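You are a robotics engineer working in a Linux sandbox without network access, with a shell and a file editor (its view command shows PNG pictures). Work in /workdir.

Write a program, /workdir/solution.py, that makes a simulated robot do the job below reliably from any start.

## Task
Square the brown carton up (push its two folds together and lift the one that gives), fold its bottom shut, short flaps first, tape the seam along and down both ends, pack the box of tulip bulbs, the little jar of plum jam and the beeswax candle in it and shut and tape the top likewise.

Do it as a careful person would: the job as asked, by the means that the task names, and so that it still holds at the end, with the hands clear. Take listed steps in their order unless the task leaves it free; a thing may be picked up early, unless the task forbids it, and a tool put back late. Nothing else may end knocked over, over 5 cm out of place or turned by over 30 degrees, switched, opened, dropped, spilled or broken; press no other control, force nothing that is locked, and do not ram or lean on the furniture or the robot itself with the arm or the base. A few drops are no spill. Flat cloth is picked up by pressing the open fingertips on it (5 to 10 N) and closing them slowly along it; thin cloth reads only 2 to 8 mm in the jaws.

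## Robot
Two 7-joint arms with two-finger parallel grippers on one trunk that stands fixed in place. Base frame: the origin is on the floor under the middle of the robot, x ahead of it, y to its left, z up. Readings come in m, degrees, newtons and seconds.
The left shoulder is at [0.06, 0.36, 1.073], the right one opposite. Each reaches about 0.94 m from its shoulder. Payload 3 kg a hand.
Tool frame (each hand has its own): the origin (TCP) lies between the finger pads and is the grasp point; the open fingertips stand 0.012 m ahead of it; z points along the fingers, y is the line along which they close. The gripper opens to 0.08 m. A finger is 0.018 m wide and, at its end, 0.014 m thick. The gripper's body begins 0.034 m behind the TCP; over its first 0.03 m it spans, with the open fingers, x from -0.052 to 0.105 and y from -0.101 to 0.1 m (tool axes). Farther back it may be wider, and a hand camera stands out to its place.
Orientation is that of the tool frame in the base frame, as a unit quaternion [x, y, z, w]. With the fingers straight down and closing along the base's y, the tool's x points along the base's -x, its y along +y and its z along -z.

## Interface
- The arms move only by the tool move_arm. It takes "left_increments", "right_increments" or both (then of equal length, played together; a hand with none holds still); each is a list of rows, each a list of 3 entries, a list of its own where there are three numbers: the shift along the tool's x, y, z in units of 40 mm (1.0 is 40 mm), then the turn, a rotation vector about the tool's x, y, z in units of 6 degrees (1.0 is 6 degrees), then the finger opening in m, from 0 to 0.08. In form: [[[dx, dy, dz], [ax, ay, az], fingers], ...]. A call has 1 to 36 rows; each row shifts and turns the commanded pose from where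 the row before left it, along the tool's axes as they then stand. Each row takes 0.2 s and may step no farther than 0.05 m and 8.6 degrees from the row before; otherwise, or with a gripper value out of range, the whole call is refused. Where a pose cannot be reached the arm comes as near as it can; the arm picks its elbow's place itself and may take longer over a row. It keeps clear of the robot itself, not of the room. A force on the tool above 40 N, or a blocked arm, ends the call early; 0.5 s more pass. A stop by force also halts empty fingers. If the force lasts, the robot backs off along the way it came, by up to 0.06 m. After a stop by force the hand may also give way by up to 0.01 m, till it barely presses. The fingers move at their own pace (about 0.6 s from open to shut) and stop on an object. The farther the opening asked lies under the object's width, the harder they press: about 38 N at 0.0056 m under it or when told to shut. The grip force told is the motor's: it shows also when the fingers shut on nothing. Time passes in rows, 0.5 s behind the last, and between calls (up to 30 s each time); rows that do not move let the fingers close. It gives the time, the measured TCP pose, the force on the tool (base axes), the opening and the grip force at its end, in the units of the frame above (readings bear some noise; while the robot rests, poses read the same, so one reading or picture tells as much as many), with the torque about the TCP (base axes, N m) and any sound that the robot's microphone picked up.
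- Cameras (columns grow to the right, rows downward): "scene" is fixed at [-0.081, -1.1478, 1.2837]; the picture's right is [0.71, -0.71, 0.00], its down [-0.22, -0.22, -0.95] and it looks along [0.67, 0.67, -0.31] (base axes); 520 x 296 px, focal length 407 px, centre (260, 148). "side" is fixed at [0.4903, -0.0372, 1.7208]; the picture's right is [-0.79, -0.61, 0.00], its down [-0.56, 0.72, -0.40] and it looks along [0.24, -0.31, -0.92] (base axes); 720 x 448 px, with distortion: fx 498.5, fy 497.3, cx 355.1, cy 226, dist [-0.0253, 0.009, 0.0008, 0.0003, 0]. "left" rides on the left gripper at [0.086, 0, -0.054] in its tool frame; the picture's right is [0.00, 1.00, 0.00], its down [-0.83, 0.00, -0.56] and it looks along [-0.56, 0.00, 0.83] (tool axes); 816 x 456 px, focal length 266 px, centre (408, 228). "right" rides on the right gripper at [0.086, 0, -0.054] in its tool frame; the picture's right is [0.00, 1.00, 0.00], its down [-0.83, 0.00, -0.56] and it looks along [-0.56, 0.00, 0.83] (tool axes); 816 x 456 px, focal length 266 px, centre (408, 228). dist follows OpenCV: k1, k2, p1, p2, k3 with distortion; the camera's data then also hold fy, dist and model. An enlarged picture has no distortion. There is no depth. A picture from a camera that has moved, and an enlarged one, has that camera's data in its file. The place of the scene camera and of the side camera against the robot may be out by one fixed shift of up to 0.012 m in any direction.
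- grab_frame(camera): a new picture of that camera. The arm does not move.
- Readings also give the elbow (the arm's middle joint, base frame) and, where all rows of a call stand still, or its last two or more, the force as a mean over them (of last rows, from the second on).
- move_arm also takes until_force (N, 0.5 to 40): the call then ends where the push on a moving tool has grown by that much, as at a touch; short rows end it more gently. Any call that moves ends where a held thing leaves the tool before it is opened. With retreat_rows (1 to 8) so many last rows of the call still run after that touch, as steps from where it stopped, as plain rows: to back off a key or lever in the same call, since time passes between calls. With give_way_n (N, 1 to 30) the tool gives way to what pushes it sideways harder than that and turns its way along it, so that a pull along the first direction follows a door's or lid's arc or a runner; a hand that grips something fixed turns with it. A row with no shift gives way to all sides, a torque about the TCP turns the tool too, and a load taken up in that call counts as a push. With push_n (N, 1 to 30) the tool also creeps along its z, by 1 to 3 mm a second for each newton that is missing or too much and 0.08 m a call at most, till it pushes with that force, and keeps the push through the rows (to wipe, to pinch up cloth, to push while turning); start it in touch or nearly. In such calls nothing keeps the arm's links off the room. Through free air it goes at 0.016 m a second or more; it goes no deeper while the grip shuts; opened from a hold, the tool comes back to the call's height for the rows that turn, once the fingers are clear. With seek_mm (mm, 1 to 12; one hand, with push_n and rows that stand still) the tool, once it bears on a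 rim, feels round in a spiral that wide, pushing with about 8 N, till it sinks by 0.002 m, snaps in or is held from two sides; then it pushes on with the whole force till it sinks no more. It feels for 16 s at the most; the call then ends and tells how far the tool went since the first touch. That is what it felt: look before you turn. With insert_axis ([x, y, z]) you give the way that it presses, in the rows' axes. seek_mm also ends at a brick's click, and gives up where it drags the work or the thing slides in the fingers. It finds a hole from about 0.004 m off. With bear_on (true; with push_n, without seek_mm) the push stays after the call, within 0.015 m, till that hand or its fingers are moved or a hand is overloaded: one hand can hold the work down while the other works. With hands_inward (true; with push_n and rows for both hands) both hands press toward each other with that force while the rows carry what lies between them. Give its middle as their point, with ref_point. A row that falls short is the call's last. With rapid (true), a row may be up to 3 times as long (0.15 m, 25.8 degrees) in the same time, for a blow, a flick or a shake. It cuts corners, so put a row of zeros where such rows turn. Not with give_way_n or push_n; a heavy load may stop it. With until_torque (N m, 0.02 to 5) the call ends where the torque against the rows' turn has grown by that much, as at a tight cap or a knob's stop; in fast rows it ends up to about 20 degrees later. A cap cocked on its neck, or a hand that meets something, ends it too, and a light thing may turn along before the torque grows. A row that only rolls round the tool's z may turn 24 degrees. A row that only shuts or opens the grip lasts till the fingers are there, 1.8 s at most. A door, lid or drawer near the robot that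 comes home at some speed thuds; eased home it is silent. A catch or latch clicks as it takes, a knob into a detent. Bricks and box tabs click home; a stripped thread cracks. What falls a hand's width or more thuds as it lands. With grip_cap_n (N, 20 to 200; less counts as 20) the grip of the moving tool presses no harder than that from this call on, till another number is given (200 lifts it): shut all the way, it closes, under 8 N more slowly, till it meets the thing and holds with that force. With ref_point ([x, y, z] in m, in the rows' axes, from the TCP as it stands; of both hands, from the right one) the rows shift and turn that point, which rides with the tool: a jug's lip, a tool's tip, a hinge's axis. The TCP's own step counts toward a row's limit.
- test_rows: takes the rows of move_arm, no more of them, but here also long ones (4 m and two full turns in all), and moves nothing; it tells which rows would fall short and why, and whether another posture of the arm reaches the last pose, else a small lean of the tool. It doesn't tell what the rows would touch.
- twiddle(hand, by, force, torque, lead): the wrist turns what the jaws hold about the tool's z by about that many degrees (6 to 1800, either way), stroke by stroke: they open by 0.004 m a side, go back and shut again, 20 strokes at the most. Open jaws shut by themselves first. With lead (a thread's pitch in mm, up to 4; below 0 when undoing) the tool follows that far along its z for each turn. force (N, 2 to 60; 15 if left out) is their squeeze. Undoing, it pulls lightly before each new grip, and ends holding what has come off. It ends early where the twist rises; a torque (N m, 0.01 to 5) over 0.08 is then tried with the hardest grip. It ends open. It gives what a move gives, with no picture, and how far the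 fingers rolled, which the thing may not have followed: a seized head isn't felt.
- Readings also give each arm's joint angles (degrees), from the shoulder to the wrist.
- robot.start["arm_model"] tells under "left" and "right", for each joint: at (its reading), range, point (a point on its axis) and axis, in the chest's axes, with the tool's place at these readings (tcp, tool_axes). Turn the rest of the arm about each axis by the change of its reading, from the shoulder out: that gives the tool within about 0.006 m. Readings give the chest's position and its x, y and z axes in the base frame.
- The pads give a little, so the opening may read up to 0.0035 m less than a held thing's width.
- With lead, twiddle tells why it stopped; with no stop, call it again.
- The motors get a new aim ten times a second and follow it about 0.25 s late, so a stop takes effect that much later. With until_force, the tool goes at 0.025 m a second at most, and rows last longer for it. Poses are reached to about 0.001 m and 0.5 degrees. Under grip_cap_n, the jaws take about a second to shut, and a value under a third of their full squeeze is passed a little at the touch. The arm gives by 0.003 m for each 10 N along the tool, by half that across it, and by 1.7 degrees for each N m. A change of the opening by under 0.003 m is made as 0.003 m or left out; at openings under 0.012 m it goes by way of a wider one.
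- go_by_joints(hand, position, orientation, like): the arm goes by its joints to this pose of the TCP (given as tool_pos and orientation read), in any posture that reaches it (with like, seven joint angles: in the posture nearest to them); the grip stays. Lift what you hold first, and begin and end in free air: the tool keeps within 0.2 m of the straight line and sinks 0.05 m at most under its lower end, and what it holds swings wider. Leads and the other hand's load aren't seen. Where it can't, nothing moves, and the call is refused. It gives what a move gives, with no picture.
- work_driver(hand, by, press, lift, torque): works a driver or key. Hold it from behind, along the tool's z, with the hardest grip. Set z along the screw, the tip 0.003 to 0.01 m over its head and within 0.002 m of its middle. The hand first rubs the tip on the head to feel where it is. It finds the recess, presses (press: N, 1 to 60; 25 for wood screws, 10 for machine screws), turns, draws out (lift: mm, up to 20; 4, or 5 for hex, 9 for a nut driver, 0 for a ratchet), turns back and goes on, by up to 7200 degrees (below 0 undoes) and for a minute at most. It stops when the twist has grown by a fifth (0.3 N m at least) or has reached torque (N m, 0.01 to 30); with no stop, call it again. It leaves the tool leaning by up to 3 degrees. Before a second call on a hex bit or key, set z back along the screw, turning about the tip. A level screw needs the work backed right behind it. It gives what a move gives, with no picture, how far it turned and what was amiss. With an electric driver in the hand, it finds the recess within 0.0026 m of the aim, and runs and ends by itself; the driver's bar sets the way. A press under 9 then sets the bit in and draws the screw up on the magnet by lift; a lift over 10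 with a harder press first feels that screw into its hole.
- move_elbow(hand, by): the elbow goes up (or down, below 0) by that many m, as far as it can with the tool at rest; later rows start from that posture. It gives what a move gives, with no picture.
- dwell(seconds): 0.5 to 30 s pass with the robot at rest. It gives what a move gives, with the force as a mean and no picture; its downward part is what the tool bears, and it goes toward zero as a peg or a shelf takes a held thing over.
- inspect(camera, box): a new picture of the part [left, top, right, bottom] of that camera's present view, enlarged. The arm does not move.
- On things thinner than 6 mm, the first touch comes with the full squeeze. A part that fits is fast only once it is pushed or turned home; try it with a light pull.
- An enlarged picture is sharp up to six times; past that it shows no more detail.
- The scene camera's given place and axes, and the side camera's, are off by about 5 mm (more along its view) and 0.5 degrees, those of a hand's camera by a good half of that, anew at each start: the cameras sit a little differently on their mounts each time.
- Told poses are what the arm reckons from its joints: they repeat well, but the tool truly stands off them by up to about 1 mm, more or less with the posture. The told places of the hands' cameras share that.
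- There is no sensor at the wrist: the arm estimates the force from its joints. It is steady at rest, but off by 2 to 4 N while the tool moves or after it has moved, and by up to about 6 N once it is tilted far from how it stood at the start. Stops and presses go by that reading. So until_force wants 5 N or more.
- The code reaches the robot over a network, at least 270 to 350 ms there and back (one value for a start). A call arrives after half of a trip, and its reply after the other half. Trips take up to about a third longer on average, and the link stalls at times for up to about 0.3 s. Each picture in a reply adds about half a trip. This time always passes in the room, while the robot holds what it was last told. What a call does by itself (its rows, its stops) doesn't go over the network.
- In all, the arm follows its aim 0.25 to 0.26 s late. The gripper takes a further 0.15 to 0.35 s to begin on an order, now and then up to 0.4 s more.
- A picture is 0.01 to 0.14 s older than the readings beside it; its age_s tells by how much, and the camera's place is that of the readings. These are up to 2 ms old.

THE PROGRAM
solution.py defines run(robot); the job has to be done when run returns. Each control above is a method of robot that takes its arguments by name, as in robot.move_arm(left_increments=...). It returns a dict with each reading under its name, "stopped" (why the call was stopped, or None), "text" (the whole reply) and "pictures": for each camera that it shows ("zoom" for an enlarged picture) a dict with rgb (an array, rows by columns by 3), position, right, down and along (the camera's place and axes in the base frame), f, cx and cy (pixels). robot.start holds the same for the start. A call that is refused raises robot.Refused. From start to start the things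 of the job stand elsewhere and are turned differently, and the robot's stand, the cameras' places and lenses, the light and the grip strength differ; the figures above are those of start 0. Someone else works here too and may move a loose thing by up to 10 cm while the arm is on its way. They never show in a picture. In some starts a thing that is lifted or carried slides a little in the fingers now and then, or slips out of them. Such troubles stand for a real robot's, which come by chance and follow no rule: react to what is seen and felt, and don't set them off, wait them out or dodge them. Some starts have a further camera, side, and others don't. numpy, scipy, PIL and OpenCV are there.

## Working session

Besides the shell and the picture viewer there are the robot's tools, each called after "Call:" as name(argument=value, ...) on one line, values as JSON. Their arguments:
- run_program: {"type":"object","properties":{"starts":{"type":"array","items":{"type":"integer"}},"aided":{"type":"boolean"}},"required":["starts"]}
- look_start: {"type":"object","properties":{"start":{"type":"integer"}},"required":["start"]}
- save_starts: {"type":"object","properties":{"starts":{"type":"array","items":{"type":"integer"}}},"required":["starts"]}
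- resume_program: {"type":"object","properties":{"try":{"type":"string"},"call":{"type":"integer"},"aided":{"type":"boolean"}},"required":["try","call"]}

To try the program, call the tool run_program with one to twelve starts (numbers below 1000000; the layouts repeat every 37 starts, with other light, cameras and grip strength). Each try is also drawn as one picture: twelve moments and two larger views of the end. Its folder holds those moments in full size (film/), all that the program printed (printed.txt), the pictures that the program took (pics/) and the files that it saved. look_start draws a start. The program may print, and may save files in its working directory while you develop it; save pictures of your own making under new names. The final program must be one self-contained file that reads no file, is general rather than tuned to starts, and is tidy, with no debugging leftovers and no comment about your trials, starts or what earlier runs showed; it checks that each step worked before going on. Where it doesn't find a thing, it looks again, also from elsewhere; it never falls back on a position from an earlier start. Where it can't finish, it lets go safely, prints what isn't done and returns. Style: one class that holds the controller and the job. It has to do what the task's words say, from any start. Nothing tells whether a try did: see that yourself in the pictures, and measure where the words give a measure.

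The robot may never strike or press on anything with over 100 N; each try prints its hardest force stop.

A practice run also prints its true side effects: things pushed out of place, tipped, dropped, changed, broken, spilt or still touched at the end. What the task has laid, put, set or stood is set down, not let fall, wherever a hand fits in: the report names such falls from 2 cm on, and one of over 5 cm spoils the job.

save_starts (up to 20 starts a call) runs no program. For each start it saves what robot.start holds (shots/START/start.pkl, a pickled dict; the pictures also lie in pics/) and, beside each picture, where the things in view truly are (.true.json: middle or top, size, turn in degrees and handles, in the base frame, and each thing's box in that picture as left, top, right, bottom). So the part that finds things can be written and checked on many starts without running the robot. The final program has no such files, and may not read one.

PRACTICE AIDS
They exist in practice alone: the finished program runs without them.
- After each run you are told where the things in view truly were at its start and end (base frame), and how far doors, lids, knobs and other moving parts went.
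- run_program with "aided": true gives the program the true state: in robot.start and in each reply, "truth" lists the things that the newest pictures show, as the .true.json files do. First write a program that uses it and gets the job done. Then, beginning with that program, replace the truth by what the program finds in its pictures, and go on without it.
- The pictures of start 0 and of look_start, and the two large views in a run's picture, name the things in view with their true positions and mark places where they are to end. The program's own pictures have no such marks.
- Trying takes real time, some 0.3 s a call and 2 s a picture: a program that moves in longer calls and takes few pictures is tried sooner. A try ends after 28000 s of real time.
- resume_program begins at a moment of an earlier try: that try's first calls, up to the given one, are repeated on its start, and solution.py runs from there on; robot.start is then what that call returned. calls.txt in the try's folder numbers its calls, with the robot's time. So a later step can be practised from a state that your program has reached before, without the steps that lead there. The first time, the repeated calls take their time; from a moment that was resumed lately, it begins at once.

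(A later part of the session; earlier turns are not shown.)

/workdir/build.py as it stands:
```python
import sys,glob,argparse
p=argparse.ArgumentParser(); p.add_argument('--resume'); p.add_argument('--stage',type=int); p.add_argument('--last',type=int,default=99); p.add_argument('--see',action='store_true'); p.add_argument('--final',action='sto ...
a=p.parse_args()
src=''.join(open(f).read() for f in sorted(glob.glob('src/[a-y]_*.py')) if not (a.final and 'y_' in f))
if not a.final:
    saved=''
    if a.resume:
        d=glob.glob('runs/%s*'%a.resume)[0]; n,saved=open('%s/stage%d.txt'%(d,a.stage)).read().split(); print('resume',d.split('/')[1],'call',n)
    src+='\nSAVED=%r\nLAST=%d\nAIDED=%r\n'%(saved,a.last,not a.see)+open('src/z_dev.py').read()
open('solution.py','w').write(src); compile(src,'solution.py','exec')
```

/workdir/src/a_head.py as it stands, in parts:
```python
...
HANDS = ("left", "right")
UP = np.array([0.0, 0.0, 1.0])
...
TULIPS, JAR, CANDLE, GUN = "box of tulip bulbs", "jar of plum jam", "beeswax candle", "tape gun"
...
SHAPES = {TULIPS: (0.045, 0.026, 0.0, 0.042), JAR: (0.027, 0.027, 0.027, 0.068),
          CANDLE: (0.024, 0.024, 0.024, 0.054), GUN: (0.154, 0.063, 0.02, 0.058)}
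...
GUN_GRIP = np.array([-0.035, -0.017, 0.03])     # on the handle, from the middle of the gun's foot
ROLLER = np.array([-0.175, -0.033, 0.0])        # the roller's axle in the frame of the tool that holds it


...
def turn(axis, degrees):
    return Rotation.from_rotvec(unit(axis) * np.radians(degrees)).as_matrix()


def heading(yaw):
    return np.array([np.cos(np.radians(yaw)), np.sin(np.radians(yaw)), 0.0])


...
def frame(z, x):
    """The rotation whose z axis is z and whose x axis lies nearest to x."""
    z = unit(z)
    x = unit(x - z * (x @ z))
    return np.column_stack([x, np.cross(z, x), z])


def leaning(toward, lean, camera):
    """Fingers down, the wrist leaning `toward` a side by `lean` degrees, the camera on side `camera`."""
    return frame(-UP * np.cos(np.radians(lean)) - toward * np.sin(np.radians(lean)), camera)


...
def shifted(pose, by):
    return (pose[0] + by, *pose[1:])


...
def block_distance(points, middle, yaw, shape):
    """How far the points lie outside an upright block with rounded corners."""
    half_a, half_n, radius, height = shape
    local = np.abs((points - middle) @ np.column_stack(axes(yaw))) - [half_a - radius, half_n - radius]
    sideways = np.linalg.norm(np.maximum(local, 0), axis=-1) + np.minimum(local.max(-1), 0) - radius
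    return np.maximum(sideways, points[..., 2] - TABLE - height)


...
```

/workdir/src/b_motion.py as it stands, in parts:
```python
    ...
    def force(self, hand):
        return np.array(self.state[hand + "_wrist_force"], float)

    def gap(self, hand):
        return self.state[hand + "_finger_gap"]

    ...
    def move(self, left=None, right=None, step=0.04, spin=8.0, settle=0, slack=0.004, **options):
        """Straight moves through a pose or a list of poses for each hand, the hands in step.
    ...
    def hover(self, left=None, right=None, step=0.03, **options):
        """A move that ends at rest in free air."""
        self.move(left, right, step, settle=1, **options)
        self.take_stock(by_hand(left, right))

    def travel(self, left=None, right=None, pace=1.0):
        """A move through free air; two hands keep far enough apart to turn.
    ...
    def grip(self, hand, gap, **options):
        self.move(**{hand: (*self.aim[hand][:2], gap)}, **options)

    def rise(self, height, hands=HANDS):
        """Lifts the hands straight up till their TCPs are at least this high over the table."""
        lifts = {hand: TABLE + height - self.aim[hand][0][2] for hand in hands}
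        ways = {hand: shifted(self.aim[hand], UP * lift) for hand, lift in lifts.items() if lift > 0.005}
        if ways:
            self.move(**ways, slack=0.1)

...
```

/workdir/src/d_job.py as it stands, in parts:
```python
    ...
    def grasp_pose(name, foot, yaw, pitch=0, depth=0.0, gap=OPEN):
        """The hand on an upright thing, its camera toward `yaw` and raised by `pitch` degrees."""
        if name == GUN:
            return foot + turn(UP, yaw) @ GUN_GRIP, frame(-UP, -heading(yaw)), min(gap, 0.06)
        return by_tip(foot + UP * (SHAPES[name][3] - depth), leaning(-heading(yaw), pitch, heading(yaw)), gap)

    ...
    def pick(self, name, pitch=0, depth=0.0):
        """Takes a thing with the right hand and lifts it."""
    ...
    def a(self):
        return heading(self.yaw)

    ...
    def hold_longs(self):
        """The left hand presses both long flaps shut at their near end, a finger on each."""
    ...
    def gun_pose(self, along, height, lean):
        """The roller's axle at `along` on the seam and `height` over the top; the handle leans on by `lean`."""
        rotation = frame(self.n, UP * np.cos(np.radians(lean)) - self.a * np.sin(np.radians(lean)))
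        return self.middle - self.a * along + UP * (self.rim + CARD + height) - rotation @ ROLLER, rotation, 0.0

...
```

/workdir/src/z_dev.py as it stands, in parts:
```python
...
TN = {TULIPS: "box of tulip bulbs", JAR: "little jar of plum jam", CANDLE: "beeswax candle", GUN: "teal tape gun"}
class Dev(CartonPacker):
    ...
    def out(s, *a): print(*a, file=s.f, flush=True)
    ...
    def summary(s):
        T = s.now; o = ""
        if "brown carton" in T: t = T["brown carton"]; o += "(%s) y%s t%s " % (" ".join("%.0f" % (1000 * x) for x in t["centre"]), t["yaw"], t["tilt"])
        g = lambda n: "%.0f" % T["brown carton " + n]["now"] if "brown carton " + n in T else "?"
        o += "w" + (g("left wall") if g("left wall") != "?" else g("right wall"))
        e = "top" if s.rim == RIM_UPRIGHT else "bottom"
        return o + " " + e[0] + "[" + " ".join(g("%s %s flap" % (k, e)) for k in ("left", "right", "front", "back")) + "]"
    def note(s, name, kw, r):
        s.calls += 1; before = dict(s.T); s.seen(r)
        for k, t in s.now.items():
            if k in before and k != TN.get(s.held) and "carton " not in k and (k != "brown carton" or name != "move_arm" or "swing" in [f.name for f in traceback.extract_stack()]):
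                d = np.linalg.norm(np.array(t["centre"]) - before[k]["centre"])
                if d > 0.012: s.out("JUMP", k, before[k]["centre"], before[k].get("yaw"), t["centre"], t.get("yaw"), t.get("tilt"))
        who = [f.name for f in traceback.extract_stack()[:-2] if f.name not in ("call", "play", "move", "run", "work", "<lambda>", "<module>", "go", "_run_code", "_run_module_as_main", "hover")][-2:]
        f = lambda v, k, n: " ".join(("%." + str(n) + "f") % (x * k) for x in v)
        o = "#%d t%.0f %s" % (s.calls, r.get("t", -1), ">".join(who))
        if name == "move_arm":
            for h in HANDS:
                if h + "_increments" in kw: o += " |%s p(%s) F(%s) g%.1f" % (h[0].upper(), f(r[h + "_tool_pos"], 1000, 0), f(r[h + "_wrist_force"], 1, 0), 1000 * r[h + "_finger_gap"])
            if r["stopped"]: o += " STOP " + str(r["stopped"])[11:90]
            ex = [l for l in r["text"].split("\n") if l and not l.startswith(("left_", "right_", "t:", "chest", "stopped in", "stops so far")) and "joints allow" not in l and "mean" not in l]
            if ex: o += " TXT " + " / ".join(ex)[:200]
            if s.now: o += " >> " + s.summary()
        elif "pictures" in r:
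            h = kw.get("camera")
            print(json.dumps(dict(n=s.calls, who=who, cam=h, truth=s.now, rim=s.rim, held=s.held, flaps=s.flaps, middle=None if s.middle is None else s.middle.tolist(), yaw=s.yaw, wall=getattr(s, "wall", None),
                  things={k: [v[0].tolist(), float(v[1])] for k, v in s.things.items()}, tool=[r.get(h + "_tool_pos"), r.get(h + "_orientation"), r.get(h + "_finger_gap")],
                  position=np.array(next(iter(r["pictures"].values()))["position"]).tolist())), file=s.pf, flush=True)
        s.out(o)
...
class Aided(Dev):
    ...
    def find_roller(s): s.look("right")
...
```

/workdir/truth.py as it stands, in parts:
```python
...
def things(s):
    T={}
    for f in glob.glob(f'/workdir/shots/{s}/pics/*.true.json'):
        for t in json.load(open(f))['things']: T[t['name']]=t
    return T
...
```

```bash
cd /workdir && python3 - <<'E'
p='src/z_dev.py'; s=open(p).read()
s=s.replace('''            if s.now: o += " >> " + s.summary()
''','''            if s.held and TN[s.held] in s.now:
                t = s.now[TN[s.held]]; Rm = Rotation.from_quat(r["right_orientation"]).as_matrix(); P = np.array(r["right_tool_pos"])
                o += " HELD(%s)" % f(Rm.T @ (np.array(t["centre"]) - P), 1000, 0) + ("h(%s)" % f(Rm.T @ (np.array(t["handles"][0]) - P), 1000, 0) if "handles" in t else "") + "t%s G%.0f T(%s)" % (t["tilt"], r["right_gripper_force"], f(Rm.T @ r["right_torque"], 1, 2))
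            if s.now: o += " >> " + s.summary()
''')
open(p,'w').write(s)
E
cat > src/y_exp.py <<'E'

    def tape(self):
        tail = -0.055
        self.pick(GUN)
        self.move(right=self.aim["right"], settle=3)
        self.rise(0.3, ["right"])
        self.move(right=self.aim["right"], settle=3)
        self.move(right=self.aim["right"], settle=20)
        self.robot.grab_frame(camera="right")
        self.hold_longs()
        self.travel(right=[self.gun_pose(-0.16, 0.05, -25), self.gun_pose(0, 0, 10), self.gun_pose(0.11, tail, 60)], pace=0.75)
        self.find_roller()
        self.robot.grab_frame(camera="left")
        raise SystemExit
E
python3 build.py --resume 060_start1 --stage 7
```

```text
resume 060_start1 call 131
```

Call:
resume_program(try="060_start1", call=131, aided=true)

```text
start 1: the program ran to its end; ended at 310 s after 18 calls; force stops 0; side effects: pc carton back bottom is still touched; pc carton front bottom is still touched; pc gun is still touched; picture: runs/062_start1/film.png
truly, at the start (base frame, m): brown carton middle [0.708, -0.217, 0.772], turned -102.0 degrees; box of tulip bulbs middle [0.594, -0.022, 0.791], turned 125.0 degrees; brown carton inside top [0.667, -0.208, 0.843], turned -102.0 degrees; little jar of plum jam middle [0.716, -0.522, 0.804], turned -94.0 degrees; beeswax candle middle [0.737, -0.052, 0.797], turned -83.0 degrees; brown carton back bottom flap middle [0.597, -0.336, 0.781], turned to 0.0 degrees (shut 90.0, open 0.0); brown carton right bottom flap middle [0.595, -0.367, 0.774], turned to -0.0 degrees (shut 90.0, open 0.0); brown carton left bottom flap middle [0.636, -0.171, 0.778], turned to 0.0 degrees (shut 90.0, open 0.0); brown carton back wall middle [0.679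, -0.353, 0.781], turned to 178.0 degrees (shut 90.0, open 0.0); brown carton front bottom flap middle [0.626, -0.199, 0.772], turned to 0.0 degrees (shut 90.0, open 0.0); brown carton left wall middle [0.714, -0.187, 0.778], turned to 2.0 degrees (shut 90.0, open 0.0); brown carton back top flap middle [0.761, -0.371, 0.781], turned to 0.0 degrees (shut 90.0, open 0.0)
truly, at the end (base frame, m): brown carton middle [0.616, -0.206, 0.889], turned -18.0 degrees; box of tulip bulbs middle [0.58, -0.53, 0.791], turned 90.0 degrees; brown carton inside top [0.638, -0.138, 0.931], turned -18.0 degrees; little jar of plum jam middle [0.716, -0.522, 0.804], turned -94.0 degrees; beeswax candle middle [0.81, -0.54, 0.797], turned -140.0 degrees; brown carton left bottom flap middle [0.578, -0.12, 0.933], turned to 89.8 degrees (shut 90.0, open 0.0); teal tape gun middle [0.895, -0.212, 1.095], turned 121.0 degrees; brown carton left wall middle [0.545, -0.107, 0.889], turned to 87.2 degrees (shut 90.0, open 0.0); brown carton front bottom flap middle [0.627, -0.172, 0.937], turned to 90.1 degrees (shut 90.0, open 0.0); brown carton back bottom flap middle [0.656, -0.106, 0.937], turned to 90.1 degrees (shut 90.0, open 0.0); brown carton back wall middle [0.667, -0.072, 0.889], turned to 92.8 degrees (shut 90.0, open 0.0); brown carton right bottom flap middle [0.705, -0.159, 0.933], turned to 89.8 degrees (shut 90.0, open 0.0); brown carton left top flap middle [0.545, -0.107, 0.809], turned to 0.0 degrees (shut 90.0, open 0.0); brown carton back top flap middle [0.667, -0.073, 0.805], turned to 0.8 degrees (shut 90.0, open 0.0); brown carton right wall middle [0.738, -0.171, 0.889], turned to 87.2 degrees (shut 90.0, open 0.0); carton leaflet middle [1.048, -0.286, 0.903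], turned -88.0 degrees
truly, parts that move: brown carton back bottom flap turns from 90 (shut) to 0 (open) degrees: 0 at the start, 0 to 90.1 on the way, 90.1 at the end; brown carton right bottom flap turns from 90 (shut) to 0 (open) degrees: -0 at the start, -0 to 89.8 on the way, 89.8 at the end; brown carton left bottom flap turns from 90 (shut) to 0 (open) degrees: 0 at the start, 0 to 89.8 on the way, 89.8 at the end; brown carton back wall turns from 90 (shut) to 0 (open) degrees: 178 at the start, 92.6 to 178 on the way, 92.8 at the end; brown carton front bottom flap turns from 90 (shut) to 0 (open) degrees: 0 at the start, 0 to 90.1 on the way, 90.1 at the end; brown carton left wall turns from 90 (shut) to 0 (open) degrees: 2 at the start, 2 to 87.4 on the way, 87.2 at the end; brown carton back top flap turns from 90 (shut) to 0 (open) degrees: 0 at the start, 0 to 1 on the way, 0.8 at the end; brown carton right wall turns from 90 (shut) to 0 (open) degrees: 87.4 at the start, 87.2 to 87.4 on the way, 87.2 at the end
```

```bash
cd /workdir && ./lg - 's/ >> .*//' 230 | tail -22; ls runs/062_start1/pics | tail -10
```

```text
05:27
runs/062_start1
=== stage 7 tape call 131 real 0
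#132 t272 travel>swing |R p(735 -689 962) F(0 0 1) g60.0
#133 t-1 find_thing>look
#134 t275 tape>pick |R p(734 -691 850) F(-0 1 1) g60.0
#135 t276 tape>pick |R p(735 -689 800) F(0 0 2) g60.0
#136 t279 pick>grip |R p(735 -689 800) F(-0 2 2) g22.0
#137 t280 tape>pick |R p(735 -688 885) F(-0 -2 -4) g22.0 HELD(-35 17 14)h(54 0 -16)t19 G21 T(-0.01 0.27 0.07)
#138 t282 tape |R p(735 -688 885) F(0 -1 -3) g22.0 HELD(-34 18 13)h(54 0 -16)t19 G22 T(0.07 0.31 0.04)
#139 t284 tape>rise |R p(734 -688 1069) F(1 -1 -4) g22.0 HELD(-35 18 14)h(54 -0 -17)t19 G22 T(-0.03 0.26 0.07)
#140 t286 tape |R p(734 -688 1070) F(0 -0 -4) g22.0 HELD(-34 18 14)h(54 -0 -17)t18 G22 T(0.00 0.22 0.06)
#141 t291 tape |R p(734 -688 1070) F(0 -0 -4) g22.0 HELD(-34 18 14)h(54 -0 -17)t18 G22 T(0.00 0.22 0.05)
#142 t-1 tape
#143 t295 travel>swing |L p(578 -112 1087) F(-1 -2 0) g80.0 HELD(-34 18 14)h(54 -0 -17)t18 G22 T(0.26 0.27 -0.06)
#144 t-1 true_carton>look
#145 t297 tape>hold_longs |L p(578 -112 1021) F(-1 -2 2) g80.0 HELD(-34 18 14)h(54 -0 -17)t18 G22 T(0.17 0.30 -0.03)
#146 t302 tape>hold_longs |L p(579 -114 953) F(-4 0 12) g38.6 HELD(-34 18 13)h(54 -0 -16)t18 G22 T(0.19 0.32 -0.01)
#147 t309 travel>swing |R p(889 -224 1134) F(3 -0 -4) g22.0 HELD(-35 18 13)h(53 0 -18)t107 G22 T(0.44 -0.01 0.08)
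#148 t-1 find_roller>look
#149 t-1 tape
167_right.json
167_right.png
177_right.json
177_right.png
179_left.json
179_left.png
184_right.json
184_right.png
185_left.json
185_left.png
```

```bash
cd /workdir && cat > src/y_exp.py <<'E'

    def tape(self):
        for h in HANDS:
            self.grip(h, 0.0); self.move(**{h: self.aim[h]}, settle=4); self.out(h, self.state["text"])
            self.grip(h, 0.08)
            self.grip(h, 0.0, grip_cap_n=200); self.out(h, self.state[h+"_gripper_force"], self.gap(h)); self.move(**{h: self.aim[h]}, settle=4); self.out(h, self.state[h+"_gripper_force"], self.gap(h))
            self.grip(h, 0.08)
        foot, yaw = self.things[GUN]
        pose = self.grasp_pose(GUN, foot, yaw)
        self.travel(right=[shifted(pose, UP * 0.16), pose])
        self.move(right=pose, step=0.02)
        self.grip("right", 0.0); h="right"
        self.out(h, self.state[h+"_gripper_force"], self.gap(h)); self.move(**{h: self.aim[h]}, settle=8); self.out(h, self.state[h+"_gripper_force"], self.gap(h))
        self.out(self.state["text"])
        self.grip(h, 0.06)
        raise SystemExit
E
python3 build.py --resume 060_start1 --stage 7
```

```text
resume 060_start1 call 131
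```

Call:
resume_program(try="060_start1", call=131, aided=false)

```text
start 1: the program ran to its end; ended at 302 s after 17 calls; force stops 0; side effects: none; picture: runs/063_start1/film.png
truly, at the start (base frame, m): brown carton middle [0.708, -0.217, 0.772], turned -102.0 degrees; box of tulip bulbs middle [0.594, -0.022, 0.791], turned 125.0 degrees; brown carton inside top [0.667, -0.208, 0.843], turned -102.0 degrees; little jar of plum jam middle [0.716, -0.522, 0.804], turned -94.0 degrees; beeswax candle middle [0.737, -0.052, 0.797], turned -83.0 degrees; brown carton back bottom flap middle [0.597, -0.336, 0.781], turned to 0.0 degrees (shut 90.0, open 0.0); brown carton right bottom flap middle [0.595, -0.367, 0.774], turned to -0.0 degrees (shut 90.0, open 0.0); brown carton left bottom flap middle [0.636, -0.171, 0.778], turned to 0.0 degrees (shut 90.0, open 0.0); brown carton back wall middle [0.679, -0.353, 0.781], turned to 178.0 degrees (shut 90.0, open 0.0); brown carton front bottom flap middle [0.626, -0.199, 0.772], turned to 0.0 degrees (shut 90.0, open 0.0); brown carton left wall middle [0.714, -0.187, 0.778], turned to 2.0 degrees (shut 90.0, open 0.0); brown carton back top flap middle [0.761, -0.371, 0.781], turned to 0.0 degrees (shut 90.0, open 0.0)
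truly, at the end (base frame, m): brown carton middle [0.615, -0.202, 0.889], turned -20.0 degrees; box of tulip bulbs middle [0.58, -0.53, 0.791], turned 90.0 degrees; brown carton inside top [0.639, -0.135, 0.931], turned -20.0 degrees; little jar of plum jam middle [0.716, -0.522, 0.804], turned -94.0 degrees; beeswax candle middle [0.81, -0.54, 0.797], turned -140.0 degrees; teal tape gun middle [0.774, -0.678, 0.799], turned -11.0 degrees; brown carton back bottom flap middle [0.661, -0.093, 0.962], turned to 46.3 degrees (shut 90.0, open 0.0); brown carton right bottom flap middle [0.705, -0.156, 0.934], turned to 88.5 degrees (shut 90.0, open 0.0); brown carton back wall middle [0.669, -0.069, 0.889], turned to 92.6 degrees (shut 90.0, open 0.0); brown carton front bottom flap middle [0.625, -0.175, 0.959], turned to 52.8 degrees (shut 90.0, open 0.0); brown carton left bottom flap middle [0.58, -0.115, 0.934], turned to 88.6 degrees (shut 90.0, open 0.0); brown carton right wall middle [0.738, -0.17, 0.889], turned to 87.4 degrees (shut 90.0, open 0.0); arm rest board middle [0.635, -0.475, 0.66], turned 180.0 degrees; brown carton left wall middle [0.547, -0.101, 0.889], turned to 87.4 degrees (shut 90.0, open 0.0); crockery board middle [0.705, -0.59, 0.51], turned 180.0 degrees; brown carton back top flap middle [0.669, -0.07, 0.805], turned to 1.0 degrees (shut 90.0, open 0.0)
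truly, parts that move: brown carton back bottom flap turns from 90 (shut) to 0 (open) degrees: 0 at the start, 0 to 46.3 on the way, 46.3 at the end; brown carton right bottom flap turns from 90 (shut) to 0 (open) degrees: -0 at the start, -0 to 88.5 on the way, 88.5 at the end; brown carton left bottom flap turns from 90 (shut) to 0 (open) degrees: 0 at the start, 0 to 88.6 on the way, 88.6 at the end; brown carton back wall turns from 90 (shut) to 0 (open) degrees: 178 at the start, 92.6 to 178 on the way, 92.6 at the end; brown carton front bottom flap turns from 90 (shut) to 0 (open) degrees: 0 at the start, 0 to 52.8 on the way, 52.8 at the end; brown carton left wall turns from 90 (shut) to 0 (open) degrees: 2 at the start, 2 to 87.4 on the way, 87.4 at the end; brown carton back top flap turns from 90 (shut) to 0 (open) degrees: 0 at the start, 0 to 1 on the way, 1 at the end; brown carton right wall turns from 90 (shut) to 0 (open) degrees: 87.4 at the start, 87.4 to 87.4 on the way, 87.4 at the end
```

```bash
cd /workdir && ./lg - 's/ >> .*//' 230 | grep -E '^(left|right) |gripper_force|^#'
```

```text
#132 t270 tape>grip |L p(695 -13 1107) F(-1 -1 0) g0.0
#133 t272 tape |L p(695 -13 1107) F(-1 -1 0) g0.0
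left t: 271.5
left_gripper_force: 16.6
right_gripper_force: 0.1
left joints allow a turn about the tool's z of: [140.0, -200.0]
#134 t273 tape>grip |L p(695 -13 1107) F(-1 -1 0) g79.9
#135 t275 tape>grip |L p(695 -13 1107) F(-1 -1 0) g0.0
left 17.5 0.0
#136 t277 tape |L p(695 -13 1107) F(-1 -1 0) g0.0
left 17.1 0.0
#137 t278 tape>grip |L p(695 -13 1107) F(-1 -1 0) g80.0
#138 t280 tape>grip |R p(608 -259 1107) F(0 0 0) g0.0
#139 t282 tape |R p(608 -259 1107) F(0 0 0) g0.0
right t: 282.3
left_gripper_force: 0.1
right_gripper_force: 17.7
right joints allow a turn about the tool's z of: [170.0, -140.0]
#140 t284 tape>grip |R p(608 -259 1107) F(0 0 0) g80.0
#141 t287 tape>grip |R p(608 -259 1107) F(0 0 0) g0.0
right 17.7 0.0
#142 t289 tape |R p(608 -259 1107) F(0 0 0) g0.0
right 17.7 0.0
#143 t290 tape>grip |R p(608 -259 1107) F(0 0 0) g79.8
#144 t294 travel>swing |R p(734 -690 961) F(-1 0 1) g59.7
#145 t296 tape |R p(736 -688 801) F(0 0 2) g59.7
#146 t298 tape>grip |R p(736 -689 800) F(0 0 -0) g22.0
right 21.9 0.022
#147 t301 tape |R p(736 -689 800) F(0 1 -0) g22.0
right 21.9 0.022
left_gripper_force: 0.1
right_gripper_force: 21.9
right joints allow a turn about the tool's z of: [150.0, -210.0]
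#148 t302 tape>grip |R p(736 -689 800) F(0 1 -0) g60.0
```

```bash
cd /workdir && rm src/y_exp.py && python3 - <<'E'
p='src/a_head.py'; s=open(p).read()
s=s.replace('''ROLLER = np.array([-0.175, -0.033, 0.0])        # the roller's axle in the frame of the tool that holds it
''','''ROLLER = np.array([-0.175, -0.033, 0.0])        # the roller's axle from that grip; x runs to the handle's end
GUN_PITCH = 17.5                                # pitched so, the hand's camera braces the handle against the gun's weight
''')
open(p,'w').write(s)
p='src/d_job.py'; s=open(p).read()
s=s.replace('''frame(-UP, -heading(yaw)), min(gap, 0.06)''','''leaning(-heading(yaw), GUN_PITCH, -heading(yaw)), min(gap, 0.06)''')
s=s.replace('''- rotation @ ROLLER, rotation, 0.0''','''- rotation @ ROLLER, turn(rotation[:, 1], -GUN_PITCH) @ rotation, 0.0''')
open(p,'w').write(s)
E
python3 build.py --resume 060_start1 --stage 7
```

```text
resume 060_start1 call 131
```

Call:
resume_program(try="060_start1", call=131, aided=true)

```text
start 1: the program crashed; ended at 619 s after 165 calls; force stops 0; side effects: none; picture: runs/064_start1/film.png
truly, at the start (base frame, m): brown carton middle [0.708, -0.217, 0.772], turned -102.0 degrees; box of tulip bulbs middle [0.594, -0.022, 0.791], turned 125.0 degrees; brown carton inside top [0.667, -0.208, 0.843], turned -102.0 degrees; little jar of plum jam middle [0.716, -0.522, 0.804], turned -94.0 degrees; beeswax candle middle [0.737, -0.052, 0.797], turned -83.0 degrees; brown carton back bottom flap middle [0.597, -0.336, 0.781], turned to 0.0 degrees (shut 90.0, open 0.0); brown carton right bottom flap middle [0.595, -0.367, 0.774], turned to -0.0 degrees (shut 90.0, open 0.0); brown carton left bottom flap middle [0.636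, -0.171, 0.778], turned to 0.0 degrees (shut 90.0, open 0.0); brown carton back wall middle [0.679, -0.353, 0.781], turned to 178.0 degrees (shut 90.0, open 0.0); brown carton front bottom flap middle [0.626, -0.199, 0.772], turned to 0.0 degrees (shut 90.0, open 0.0); brown carton left wall middle [0.714, -0.187, 0.778], turned to 2.0 degrees (shut 90.0, open 0.0); brown carton back top flap middle [0.761, -0.371, 0.781], turned to 0.0 degrees (shut 90.0, open 0.0)
truly, at the end (base frame, m): brown carton middle [0.629, -0.201, 0.82], turned 161.0 degrees; brown carton inside top [0.651, -0.133, 0.778], turned 161.0 degrees; brown carton back top flap middle [0.662, -0.083, 0.897], turned to 35.5 degrees (shut 90.0, open 0.0); brown carton front top flap middle [0.636, -0.178, 0.894], turned to 43.6 degrees (shut 90.0, open 0.0); brown carton right top flap middle [0.586, -0.11, 0.865], turned to 88.3 degrees (shut 90.0, open 0.0); brown carton back wall middle [0.668, -0.063, 0.82], turned to 92.8 degrees (shut 90.0, open 0.0); brown carton left top flap middle [0.711, -0.155, 0.865], turned to 88.5 degrees (shut 90.0, open 0.0); brown carton right wall middle [0.552, -0.1, 0.82], turned to 87.2 degrees (shut 90.0, open 0.0); brown carton left wall middle [0.745, -0.165, 0.82], turned to 87.2 degrees (shut 90.0, open 0.0); brown carton back bottom flap middle [0.657, -0.097, 0.772], turned to 90.0 degrees (shut 90.0, open 0.0); brown carton front bottom flap middle [0.64, -0.167, 0.772], turned to 90.0 degrees (shut 90.0, open 0.0); brown carton right bottom flap middle [0.586, -0.11, 0.775], turned to 89.7 degrees (shut 90.0, open 0.0); brown carton left bottom flap middle [0.711, -0.155, 0.775], turned to 89.7 degrees (shut 90.0, open 0.0); checked napkin middle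 [0.969, 0.066, 0.807], its own corners [[1.05, -0.029, 0.783], [0.895, 0.105, 0.775], [1.008, 0.147, 0.775], [1.03, 0.123, 0.775]], 23% lying open; linen tray middle [0.99, 0.065, 0.781], turned -90.0 degrees; arm rest board middle [0.635, -0.475, 0.66], turned 180.0 degrees
truly, parts that move: brown carton back bottom flap turns from 90 (shut) to 0 (open) degrees: 0 at the start, 0 to 90.3 on the way, 90 at the end; brown carton right bottom flap turns from 90 (shut) to 0 (open) degrees: -0 at the start, -0 to 90 on the way, 89.7 at the end; brown carton left bottom flap turns from 90 (shut) to 0 (open) degrees: 0 at the start, 0 to 90 on the way, 89.7 at the end; brown carton back wall turns from 90 (shut) to 0 (open) degrees: 178 at the start, 92.6 to 178 on the way, 92.8 at the end; brown carton front bottom flap turns from 90 (shut) to 0 (open) degrees: 0 at the start, 0 to 90.3 on the way, 90 at the end; brown carton left wall turns from 90 (shut) to 0 (open) degrees: 2 at the start, 2 to 87.4 on the way, 87.2 at the end; brown carton back top flap turns from 90 (shut) to 0 (open) degrees: 0 at the start, -112.8 to 90.3 on the way, 35.5 at the end; brown carton right wall turns from 90 (shut) to 0 (open) degrees: 87.4 at the start, 87.2 to 87.4 on the way, 87.2 at the end
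Traceback (most recent call last):
  File "solution.py", line 937, in run
    (Aided if AIDED else Dev)(robot).go()
    ~~~~~~~~~~~~~~~~~~~~~~~~~~~~~~~~~~~^^
  File "solution.py", line 899, in go
    try: steps[i](); break
         ~~~~~~~~^^
  File "solution.py", line 759, in tape
    self.pick(GUN)
    ~~~~~~~~~^^^^^
  File "solution.py", line 357, in pick
    twist = min(options, key=lambda twist: self.ease(name, self.grasp_pose(name, foot, yaw + twist, pitch, depth)))
  File "solution.py", line 357, in <lambda>
    twist = min(options, key=lambda twist: self.ease(name, self.grasp_pose(name, foot, yaw + twist, pitch, depth)))
                                           ~~~~~~~~~^^^^^^^^^^^^^^^^^^^^^^^^^^^^^^^^^^^^^^^^^^^^^^^^^^^^^^^^^^^^^^
  File "solution.py", line 349, in ease
    room = self.clearance(pose[0] + hand_underside(pose[2]) @ pose[1].T, name)
  File "solution.py", line 337, in clearance
    return np.min([block_distance(points, *place, SHAPES[name]).min(-1)
           ~~~~~~^^^^^^^^^^^^^^^^^^^^^^^^^^^^^^^^^^^^^^^^^^^^^^^^^^^^^^
ValueError: zero-size array to reduction operation minimum which has no identity
```

```bash
cd /workdir && ./lg - 's/ >> .* w/ w/' 200 | grep -v 'look$' | sed -n '2,32p'; ./sm 064 3 | head -30; grep === runs/064*/log.txt
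```

```text
runs/064_start1
=== stage 7 tape call 131 real 0
#132 t272 travel>swing |R p(734 -690 961) F(-0 -1 2) g60.0 w87 b[89 88 53 46]
#134 t274 tape>pick |R p(735 -689 851) F(-1 -0 2) g60.0 w87 b[89 88 53 46]
#135 t275 tape>pick |R p(736 -689 801) F(0 -0 1) g60.0 w87 b[89 88 53 46]
#136 t278 pick>grip |R p(736 -689 800) F(-1 0 1) g22.0 w87 b[89 88 53 46]
#137 t280 tape>pick |R p(735 -689 884) F(-2 0 -3) g22.0 HELD(-32 17 12)h(57 1 -17)t1 G22 T(0.12 0.09 -0.07) w87 b[89 88 53 46]
#138 t281 tape>rise |R p(735 -688 1069) F(-1 -0 -3) g22.0 HELD(-32 17 12)h(56 0 -18)t1 G22 T(0.11 0.28 -0.09) w87 b[89 88 53 46]
#139 t285 travel>swing |L p(579 -112 1086) F(-1 -1 1) g80.0 HELD(-33 18 12)h(56 1 -17)t1 G22 T(0.06 0.23 -0.03) w87 b[89 88 53 46]
#141 t287 tape>hold_longs |L p(579 -112 1021) F(-2 -1 0) g80.0 HELD(-33 18 12)h(56 -0 -17)t1 G22 T(0.13 0.16 -0.04) w87 b[89 88 53 46]
#142 t292 tape>hold_longs |L p(579 -113 953) F(-3 -0 12) g38.7 HELD(-33 18 12)h(56 1 -17)t1 G22 T(0.01 0.20 -0.05) w87 b[90 90 90 90]
#143 t298 travel>swing |R p(889 -224 1134) F(2 -1 -4) g22.0 HELD(-33 18 11)h(56 0 -18)t91 G22 T(0.42 0.04 0.01) w87 b[90 90 90 90]
#145 t301 tape>roll |R p(866 -216 1030) F(2 -0 -3) g22.0 HELD(-34 18 11)h(55 -0 -18)t91 G22 T(0.44 0.10 -0.00) w87 b[90 90 90 90]
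#146 t303 tape>roll |R p(845 -210 1030) F(6 -3 -3) g22.4 HELD(-33 18 11)h(56 -2 -18)t91 G22 T(0.13 0.25 -0.50) w87 b[90 90 90 90]
#147 t306 tape>roll |R p(845 -210 1086) F(5 -1 -3) g22.6 HELD(-33 18 12)h(55 -2 -18)t91 G22 T(0.28 0.08 -0.22) w87 b[90 90 90 90]
#148 t310 tape>roll |R p(822 -202 1102) F(2 0 -4) g22.0 TXT heard: rip HELD(-34 17 12)h(55 -0 -17)t91 G21 T(0.26 0.26 0.17) w87 b[90 90 90 90]
#149 t314 tape>roll |R p(749 -175 1117) F(3 -1 5) g22.1 TXT heard: rip, rip HELD(-34 17 11)h(55 0 -17)t90 G22 T(0.38 0.15 0.53) w87 b[90 90 90 90]
#150 t316 tape |L p(559 -105 1016) F(-0 -2 1) g38.3 HELD(-34 16 12)h(55 1 -17)t90 G22 T(0.36 -0.07 0.61) w87 b[90 90 90 90]
#151 t317 tape |L p(610 35 1017) F(-2 -2 1) g38.3 HELD(-34 16 12)h(55 1 -17)t90 G22 T(0.34 -0.03 0.63) w87 b[90 90 90 90]
#152 t321 travel>swing |L p(687 -9 1016) F(-3 0 0) g79.8 HELD(-34 16 12)h(55 1 -17)t90 G22 T(0.46 0.10 0.65) w87 b[90 90 90 90]
#153 t323 tape |L p(664 -75 965) F(-2 0 -1) g79.8 HELD(-34 16 12)h(55 1 -17)t90 G22 T(0.49 -0.02 0.64) w87 b[90 90 90 90]
#154 t325 tape |L p(665 -76 954) F(-3 0 8) g79.9 HELD(-34 17 12)h(55 1 -17)t90 G22 T(0.44 0.07 0.57) w87 b[90 90 90 90]
#155 t333 tape>roll |R p(492 -81 1113) F(3 -1 2) g22.0 TXT heard: rip, rip, rip, rip HELD(-34 17 11)h(55 -1 -17)t90 G21 T(0.19 0.48 -0.03) w87 b[90 90 90 90]
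#156 t334 tape>roll |R p(471 -74 1108) F(1 -0 0) g22.0 TXT heard: rip HELD(-33 16 11)h(56 -1 -17)t90 G22 T(0.10 0.39 0.14) w87 b[90 90 90 90]
#157 t342 tape>roll |R p(410 -49 1051) F(0 0 -3) g22.1 TXT heard: rip HELD(-34 17 11)h(56 0 -18)t90 G21 T(0.15 0.29 0.54) w87 b[90 90 90 90]
#158 t345 tape>roll |R p(411 -50 1006) F(-1 -0 -3) g22.1 HELD(-34 16 11)h(56 0 -17)t90 G22 T(0.13 0.11 0.64) w87 b[90 90 90 90]
#159 t348 tape>roll |R p(456 -66 1045) F(0 -0 -4) g22.2 TXT heard: snap HELD(-35 16 11)h(56 1 -17)t90 G22 T(0.22 0.29 0.53) w87 b[90 90 90 90]
#160 t350 tape>roll |R p(410 -50 1045) F(1 -0 -4) g22.2 HELD(-35 16 10)h(55 1 -17)t90 G22 T(-0.04 0.30 0.30) w87 b[90 90 90 90]
#161 t352 tape |L p(691 -0 1050) F(-2 -1 -0) g79.8 |R p(402 -47 1181) F(1 -0 -4) g22.2 HELD(-34 16 11)h(56 0 -17)t90 G21 T(-0.02 0.13 0.44) w87 b[90 90 90 90]
#162 t355 tape>roll |R p(597 -120 1271) F(2 -0 -3) g22.0 HELD(-34 17 11)h(55 0 -16)t90 G21 T(0.36 0.23 0.30) w87 b[90 90 90 90]
#163 t362 travel>swing |R p(731 -690 1020) F(-0 -1 -4) g22.0 HELD(-33 18 11)h(56 1 -18)t1 G22 T(0.06 0.24 -0.14) w87 b[90 90 90 90]
05:36
== runs/064_start1 === stage 15 tape call 296 real 390
                          keepdims=keepdims, initial=initial, where=where)
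    return ufunc.reduce(obj, axis, dtype, out, **passkwargs)
           ~~~~~~~~~~~~^^^^^^^^^^^^^^^^^^^^^^^^^^^^^^^^^^^^^
ValueError: zero-size array to reduction operation minimum which has no identity
=== stage 7 tape call 131 real 0
=== stage 8 turn_over call 171 real 140
=== stage 9 spread_top call 185 real 184
=== stage 10 <lambda> call 206 real 218
=== stage 11 <lambda> call 226 real 252
=== stage 12 <lambda> call 247 real 290
=== stage 13 fold_top_shorts call 267 real 321
=== stage 14 fold_longs call 279 real 344
=== stage 15 tape call 296 real 390
```

View /workdir/runs/064_start1/film.png

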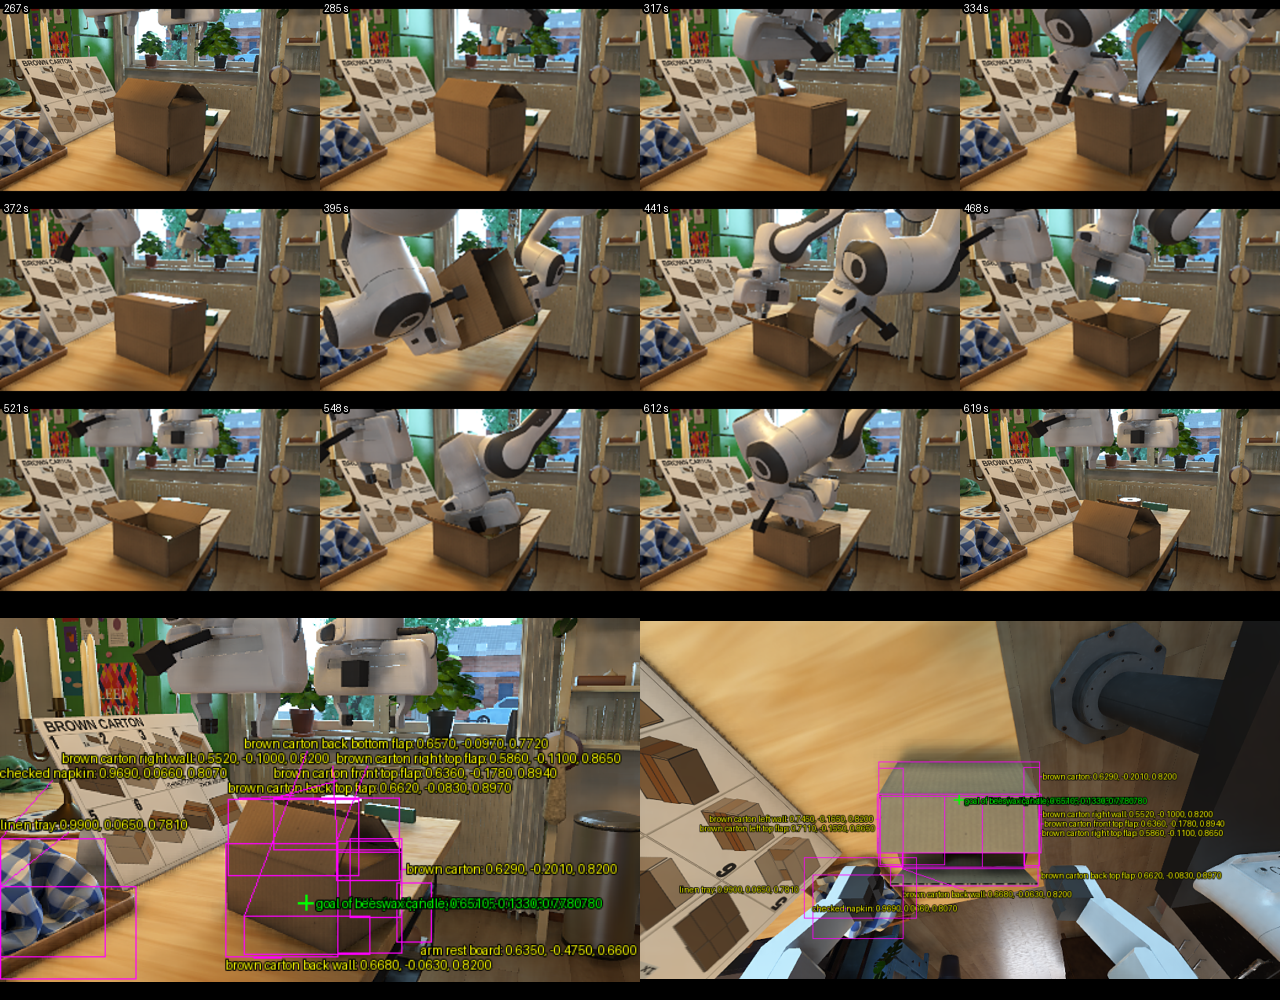

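```bash
cd /workdir && ls runs/064_start1/film; python3 - <<'E'
from PIL import Image
import glob
fs=sorted(glob.glob('runs/064_start1/film/*.png'))
M=Image.new('RGB',(1500,1000))
for i,k in enumerate((2,3,4,5,8,11)):
    im=Image.open(fs[k]).crop((180,120,460,380)).resize((500,464),Image.LANCZOS); M.paste(im.point(lambda v:min(255,int(255*(v/255)**0.65))),((i%3)*500,(i//3)*500))
M.save('tmp/a.png')
E
```

```text
00_267s.png
01_285s.png
02_317s.png
03_334s.png
04_372s.png
05_395s.png
06_441s.png
07_468s.png
08_521s.png
09_548s.png
10_612s.png
11_619s.png
```

View /workdir/tmp/a.png

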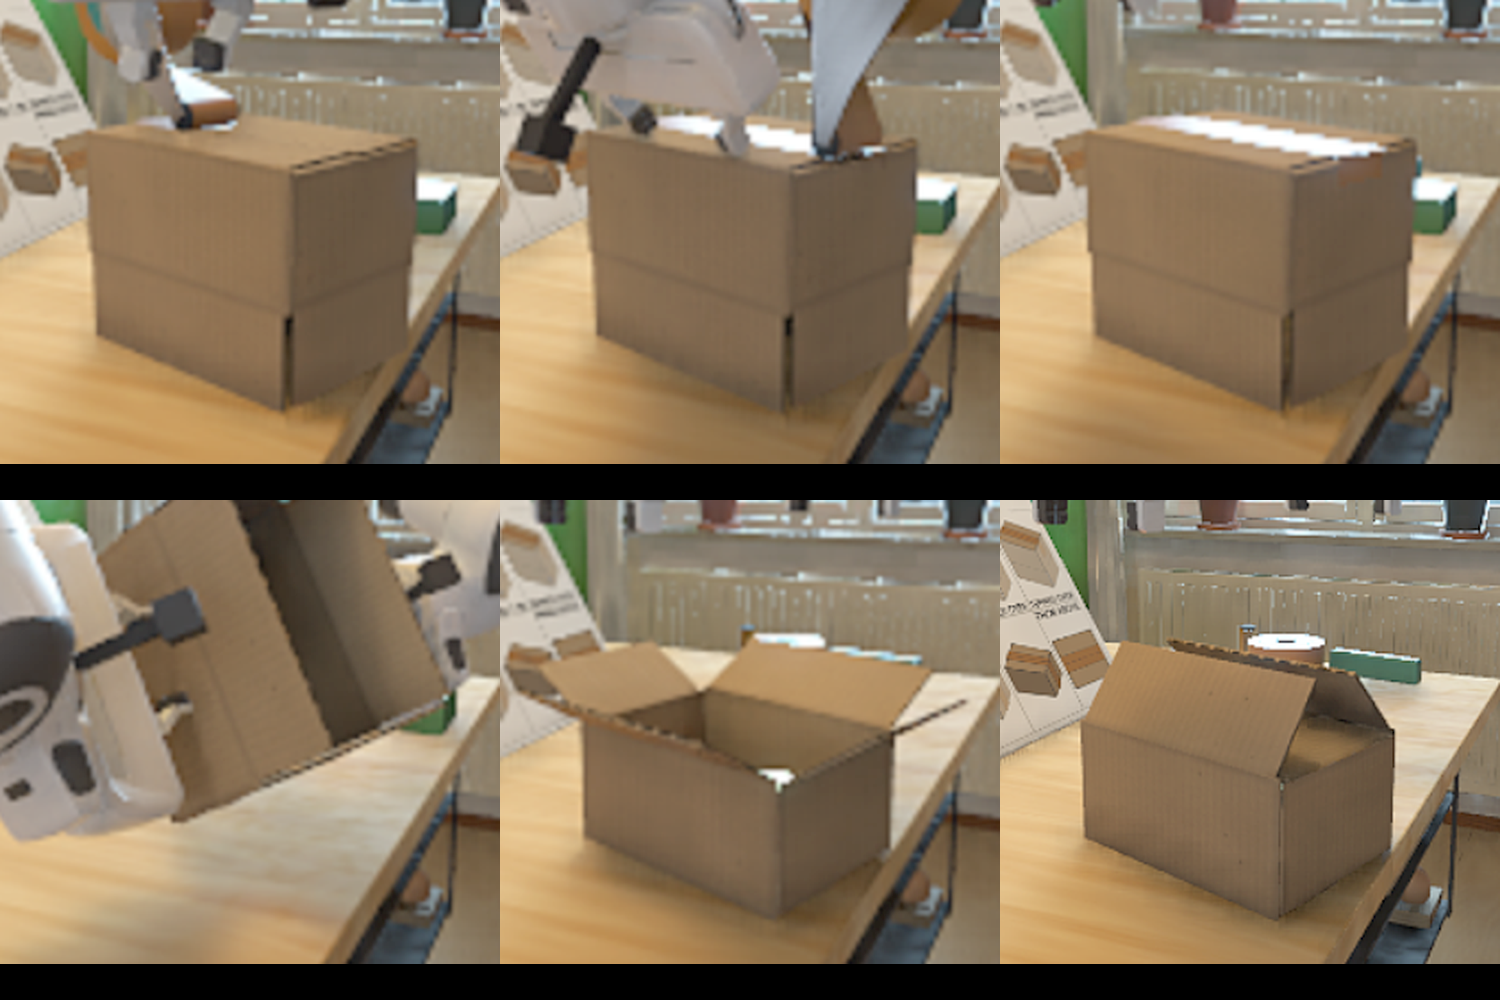

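```bash
cd /workdir && python3 - <<'E'
p='src/d_job.py'; s=open(p).read()
s=s.replace('''        return np.min([block_distance(points, *place, SHAPES[name]).min(-1)
                       for name, place in self.things.items() if name != skip], axis=0)''','''        return np.min([block_distance(points, *place, SHAPES[name]).min(-1) + (name == skip)
                       for name, place in self.things.items()], axis=0)''')
open(p,'w').write(s)
E
cat > src/y_exp.py <<'E'

    def tape(self):
        def roll(*points, **options):
            self.move(right=[self.gun_pose(*point) for point in points], **options)
        self.pick(GUN)
        self.rise(0.3, ["right"])
        self.hold_longs()
        self.travel(right=[self.gun_pose(-0.09, 0.05, -10), self.gun_pose(0, 0, 10)], pace=0.75)
        self.heard = ""
        for h in np.arange(0.0135, 0.006, -0.0005):
            self.hover(right=self.gun_pose(-0.088, 0.02, -5), step=0.01)
            roll((-0.088, 0.02, -5), settle=5); f0 = self.force("right"); p0 = self.pose("right")[0]
            roll((-0.088, h, -5), step=0.003, settle=6); f1 = self.force("right"); p1 = self.pose("right")[0]
            roll((-0.05, h, -5), step=0.005, settle=6); f2 = self.force("right")
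            self.out("H %.1f  F %.1f %.1f lag %.1f" % (h * 1000, (f1 - f0)[2], (f2 - f0)[2], 1000 * (p1 - p0)[2] + 20 - 1000 * h), self.heard)
            if self.heard: break
            roll((-0.05, 0.02, -5), step=0.005)
        raise SystemExit
E
python3 build.py --resume 060_start1 --stage 7
```

```text
resume 060_start1 call 131
```

Call:
resume_program(try="060_start1", call=131, aided=true)

```text
start 1: the program ran to its end; ended at 308 s after 16 calls; force stops 0; side effects: pc carton back bottom is still touched; pc carton front bottom is still touched; pc gun is still touched; picture: runs/065_start1/film.png
truly, at the start (base frame, m): brown carton middle [0.708, -0.217, 0.772], turned -102.0 degrees; box of tulip bulbs middle [0.594, -0.022, 0.791], turned 125.0 degrees; brown carton inside top [0.667, -0.208, 0.843], turned -102.0 degrees; little jar of plum jam middle [0.716, -0.522, 0.804], turned -94.0 degrees; beeswax candle middle [0.737, -0.052, 0.797], turned -83.0 degrees; brown carton back bottom flap middle [0.597, -0.336, 0.781], turned to 0.0 degrees (shut 90.0, open 0.0); brown carton right bottom flap middle [0.595, -0.367, 0.774], turned to -0.0 degrees (shut 90.0, open 0.0); brown carton left bottom flap middle [0.636, -0.171, 0.778], turned to 0.0 degrees (shut 90.0, open 0.0); brown carton back wall middle [0.679, -0.353, 0.781], turned to 178.0 degrees (shut 90.0, open 0.0); brown carton front bottom flap middle [0.626, -0.199, 0.772], turned to 0.0 degrees (shut 90.0, open 0.0); brown carton left wall middle [0.714, -0.187, 0.778], turned to 2.0 degrees (shut 90.0, open 0.0); brown carton back top flap middle [0.761, -0.371, 0.781], turned to 0.0 degrees (shut 90.0, open 0.0)
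truly, at the end (base frame, m): brown carton middle [0.615, -0.206, 0.889], turned -19.0 degrees; box of tulip bulbs middle [0.58, -0.53, 0.791], turned 90.0 degrees; brown carton inside top [0.638, -0.138, 0.931], turned -19.0 degrees; little jar of plum jam middle [0.716, -0.522, 0.804], turned -94.0 degrees; beeswax candle middle [0.81, -0.54, 0.797], turned -140.0 degrees; brown carton left bottom flap middle [0.578, -0.119, 0.933], turned to 90.0 degrees (shut 90.0, open 0.0); teal tape gun middle [0.749, -0.172, 1.087], turned 147.0 degrees; brown carton left wall middle [0.545, -0.106, 0.889], turned to 87.2 degrees (shut 90.0, open 0.0); brown carton front bottom flap middle [0.627, -0.172, 0.937], turned to 90.3 degrees (shut 90.0, open 0.0); brown carton back bottom flap middle [0.656, -0.106, 0.937], turned to 90.3 degrees (shut 90.0, open 0.0); brown carton back wall middle [0.668, -0.072, 0.889], turned to 92.8 degrees (shut 90.0, open 0.0); brown carton right bottom flap middle [0.705, -0.159, 0.933], turned to 90.0 degrees (shut 90.0, open 0.0); brown carton left top flap middle [0.545, -0.106, 0.809], turned to 0.0 degrees (shut 90.0, open 0.0); brown carton back top flap middle [0.668, -0.073, 0.805], turned to 0.6 degrees (shut 90.0, open 0.0); brown carton right wall middle [0.738, -0.172, 0.889], turned to 87.2 degrees (shut 90.0, open 0.0); brown carton right top flap middle [0.738, -0.172, 0.809], turned to 0.0 degrees (shut 90.0, open 0.0)
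truly, parts that move: brown carton back bottom flap turns from 90 (shut) to 0 (open) degrees: 0 at the start, 0 to 90.3 on the way, 90.3 at the end; brown carton right bottom flap turns from 90 (shut) to 0 (open) degrees: -0 at the start, -0 to 90 on the way, 90 at the end; brown carton left bottom flap turns from 90 (shut) to 0 (open) degrees: 0 at the start, 0 to 90 on the way, 90 at the end; brown carton back wall turns from 90 (shut) to 0 (open) degrees: 178 at the start, 92.6 to 178 on the way, 92.8 at the end; brown carton front bottom flap turns from 90 (shut) to 0 (open) degrees: 0 at the start, 0 to 90.3 on the way, 90.3 at the end; brown carton left wall turns from 90 (shut) to 0 (open) degrees: 2 at the start, 2 to 87.4 on the way, 87.2 at the end; brown carton back top flap turns from 90 (shut) to 0 (open) degrees: 0 at the start, 0 to 1 on the way, 0.6 at the end; brown carton right wall turns from 90 (shut) to 0 (open) degrees: 87.4 at the start, 87.2 to 87.4 on the way, 87.2 at the end
```

```bash
cd /workdir && ./lg - 's/ >> .*//' 230 | grep -E '^H|FAIL'
```

```text
H 13.5  F 3.1 6.4 lag 1.1 heard: ripheard: rip
```

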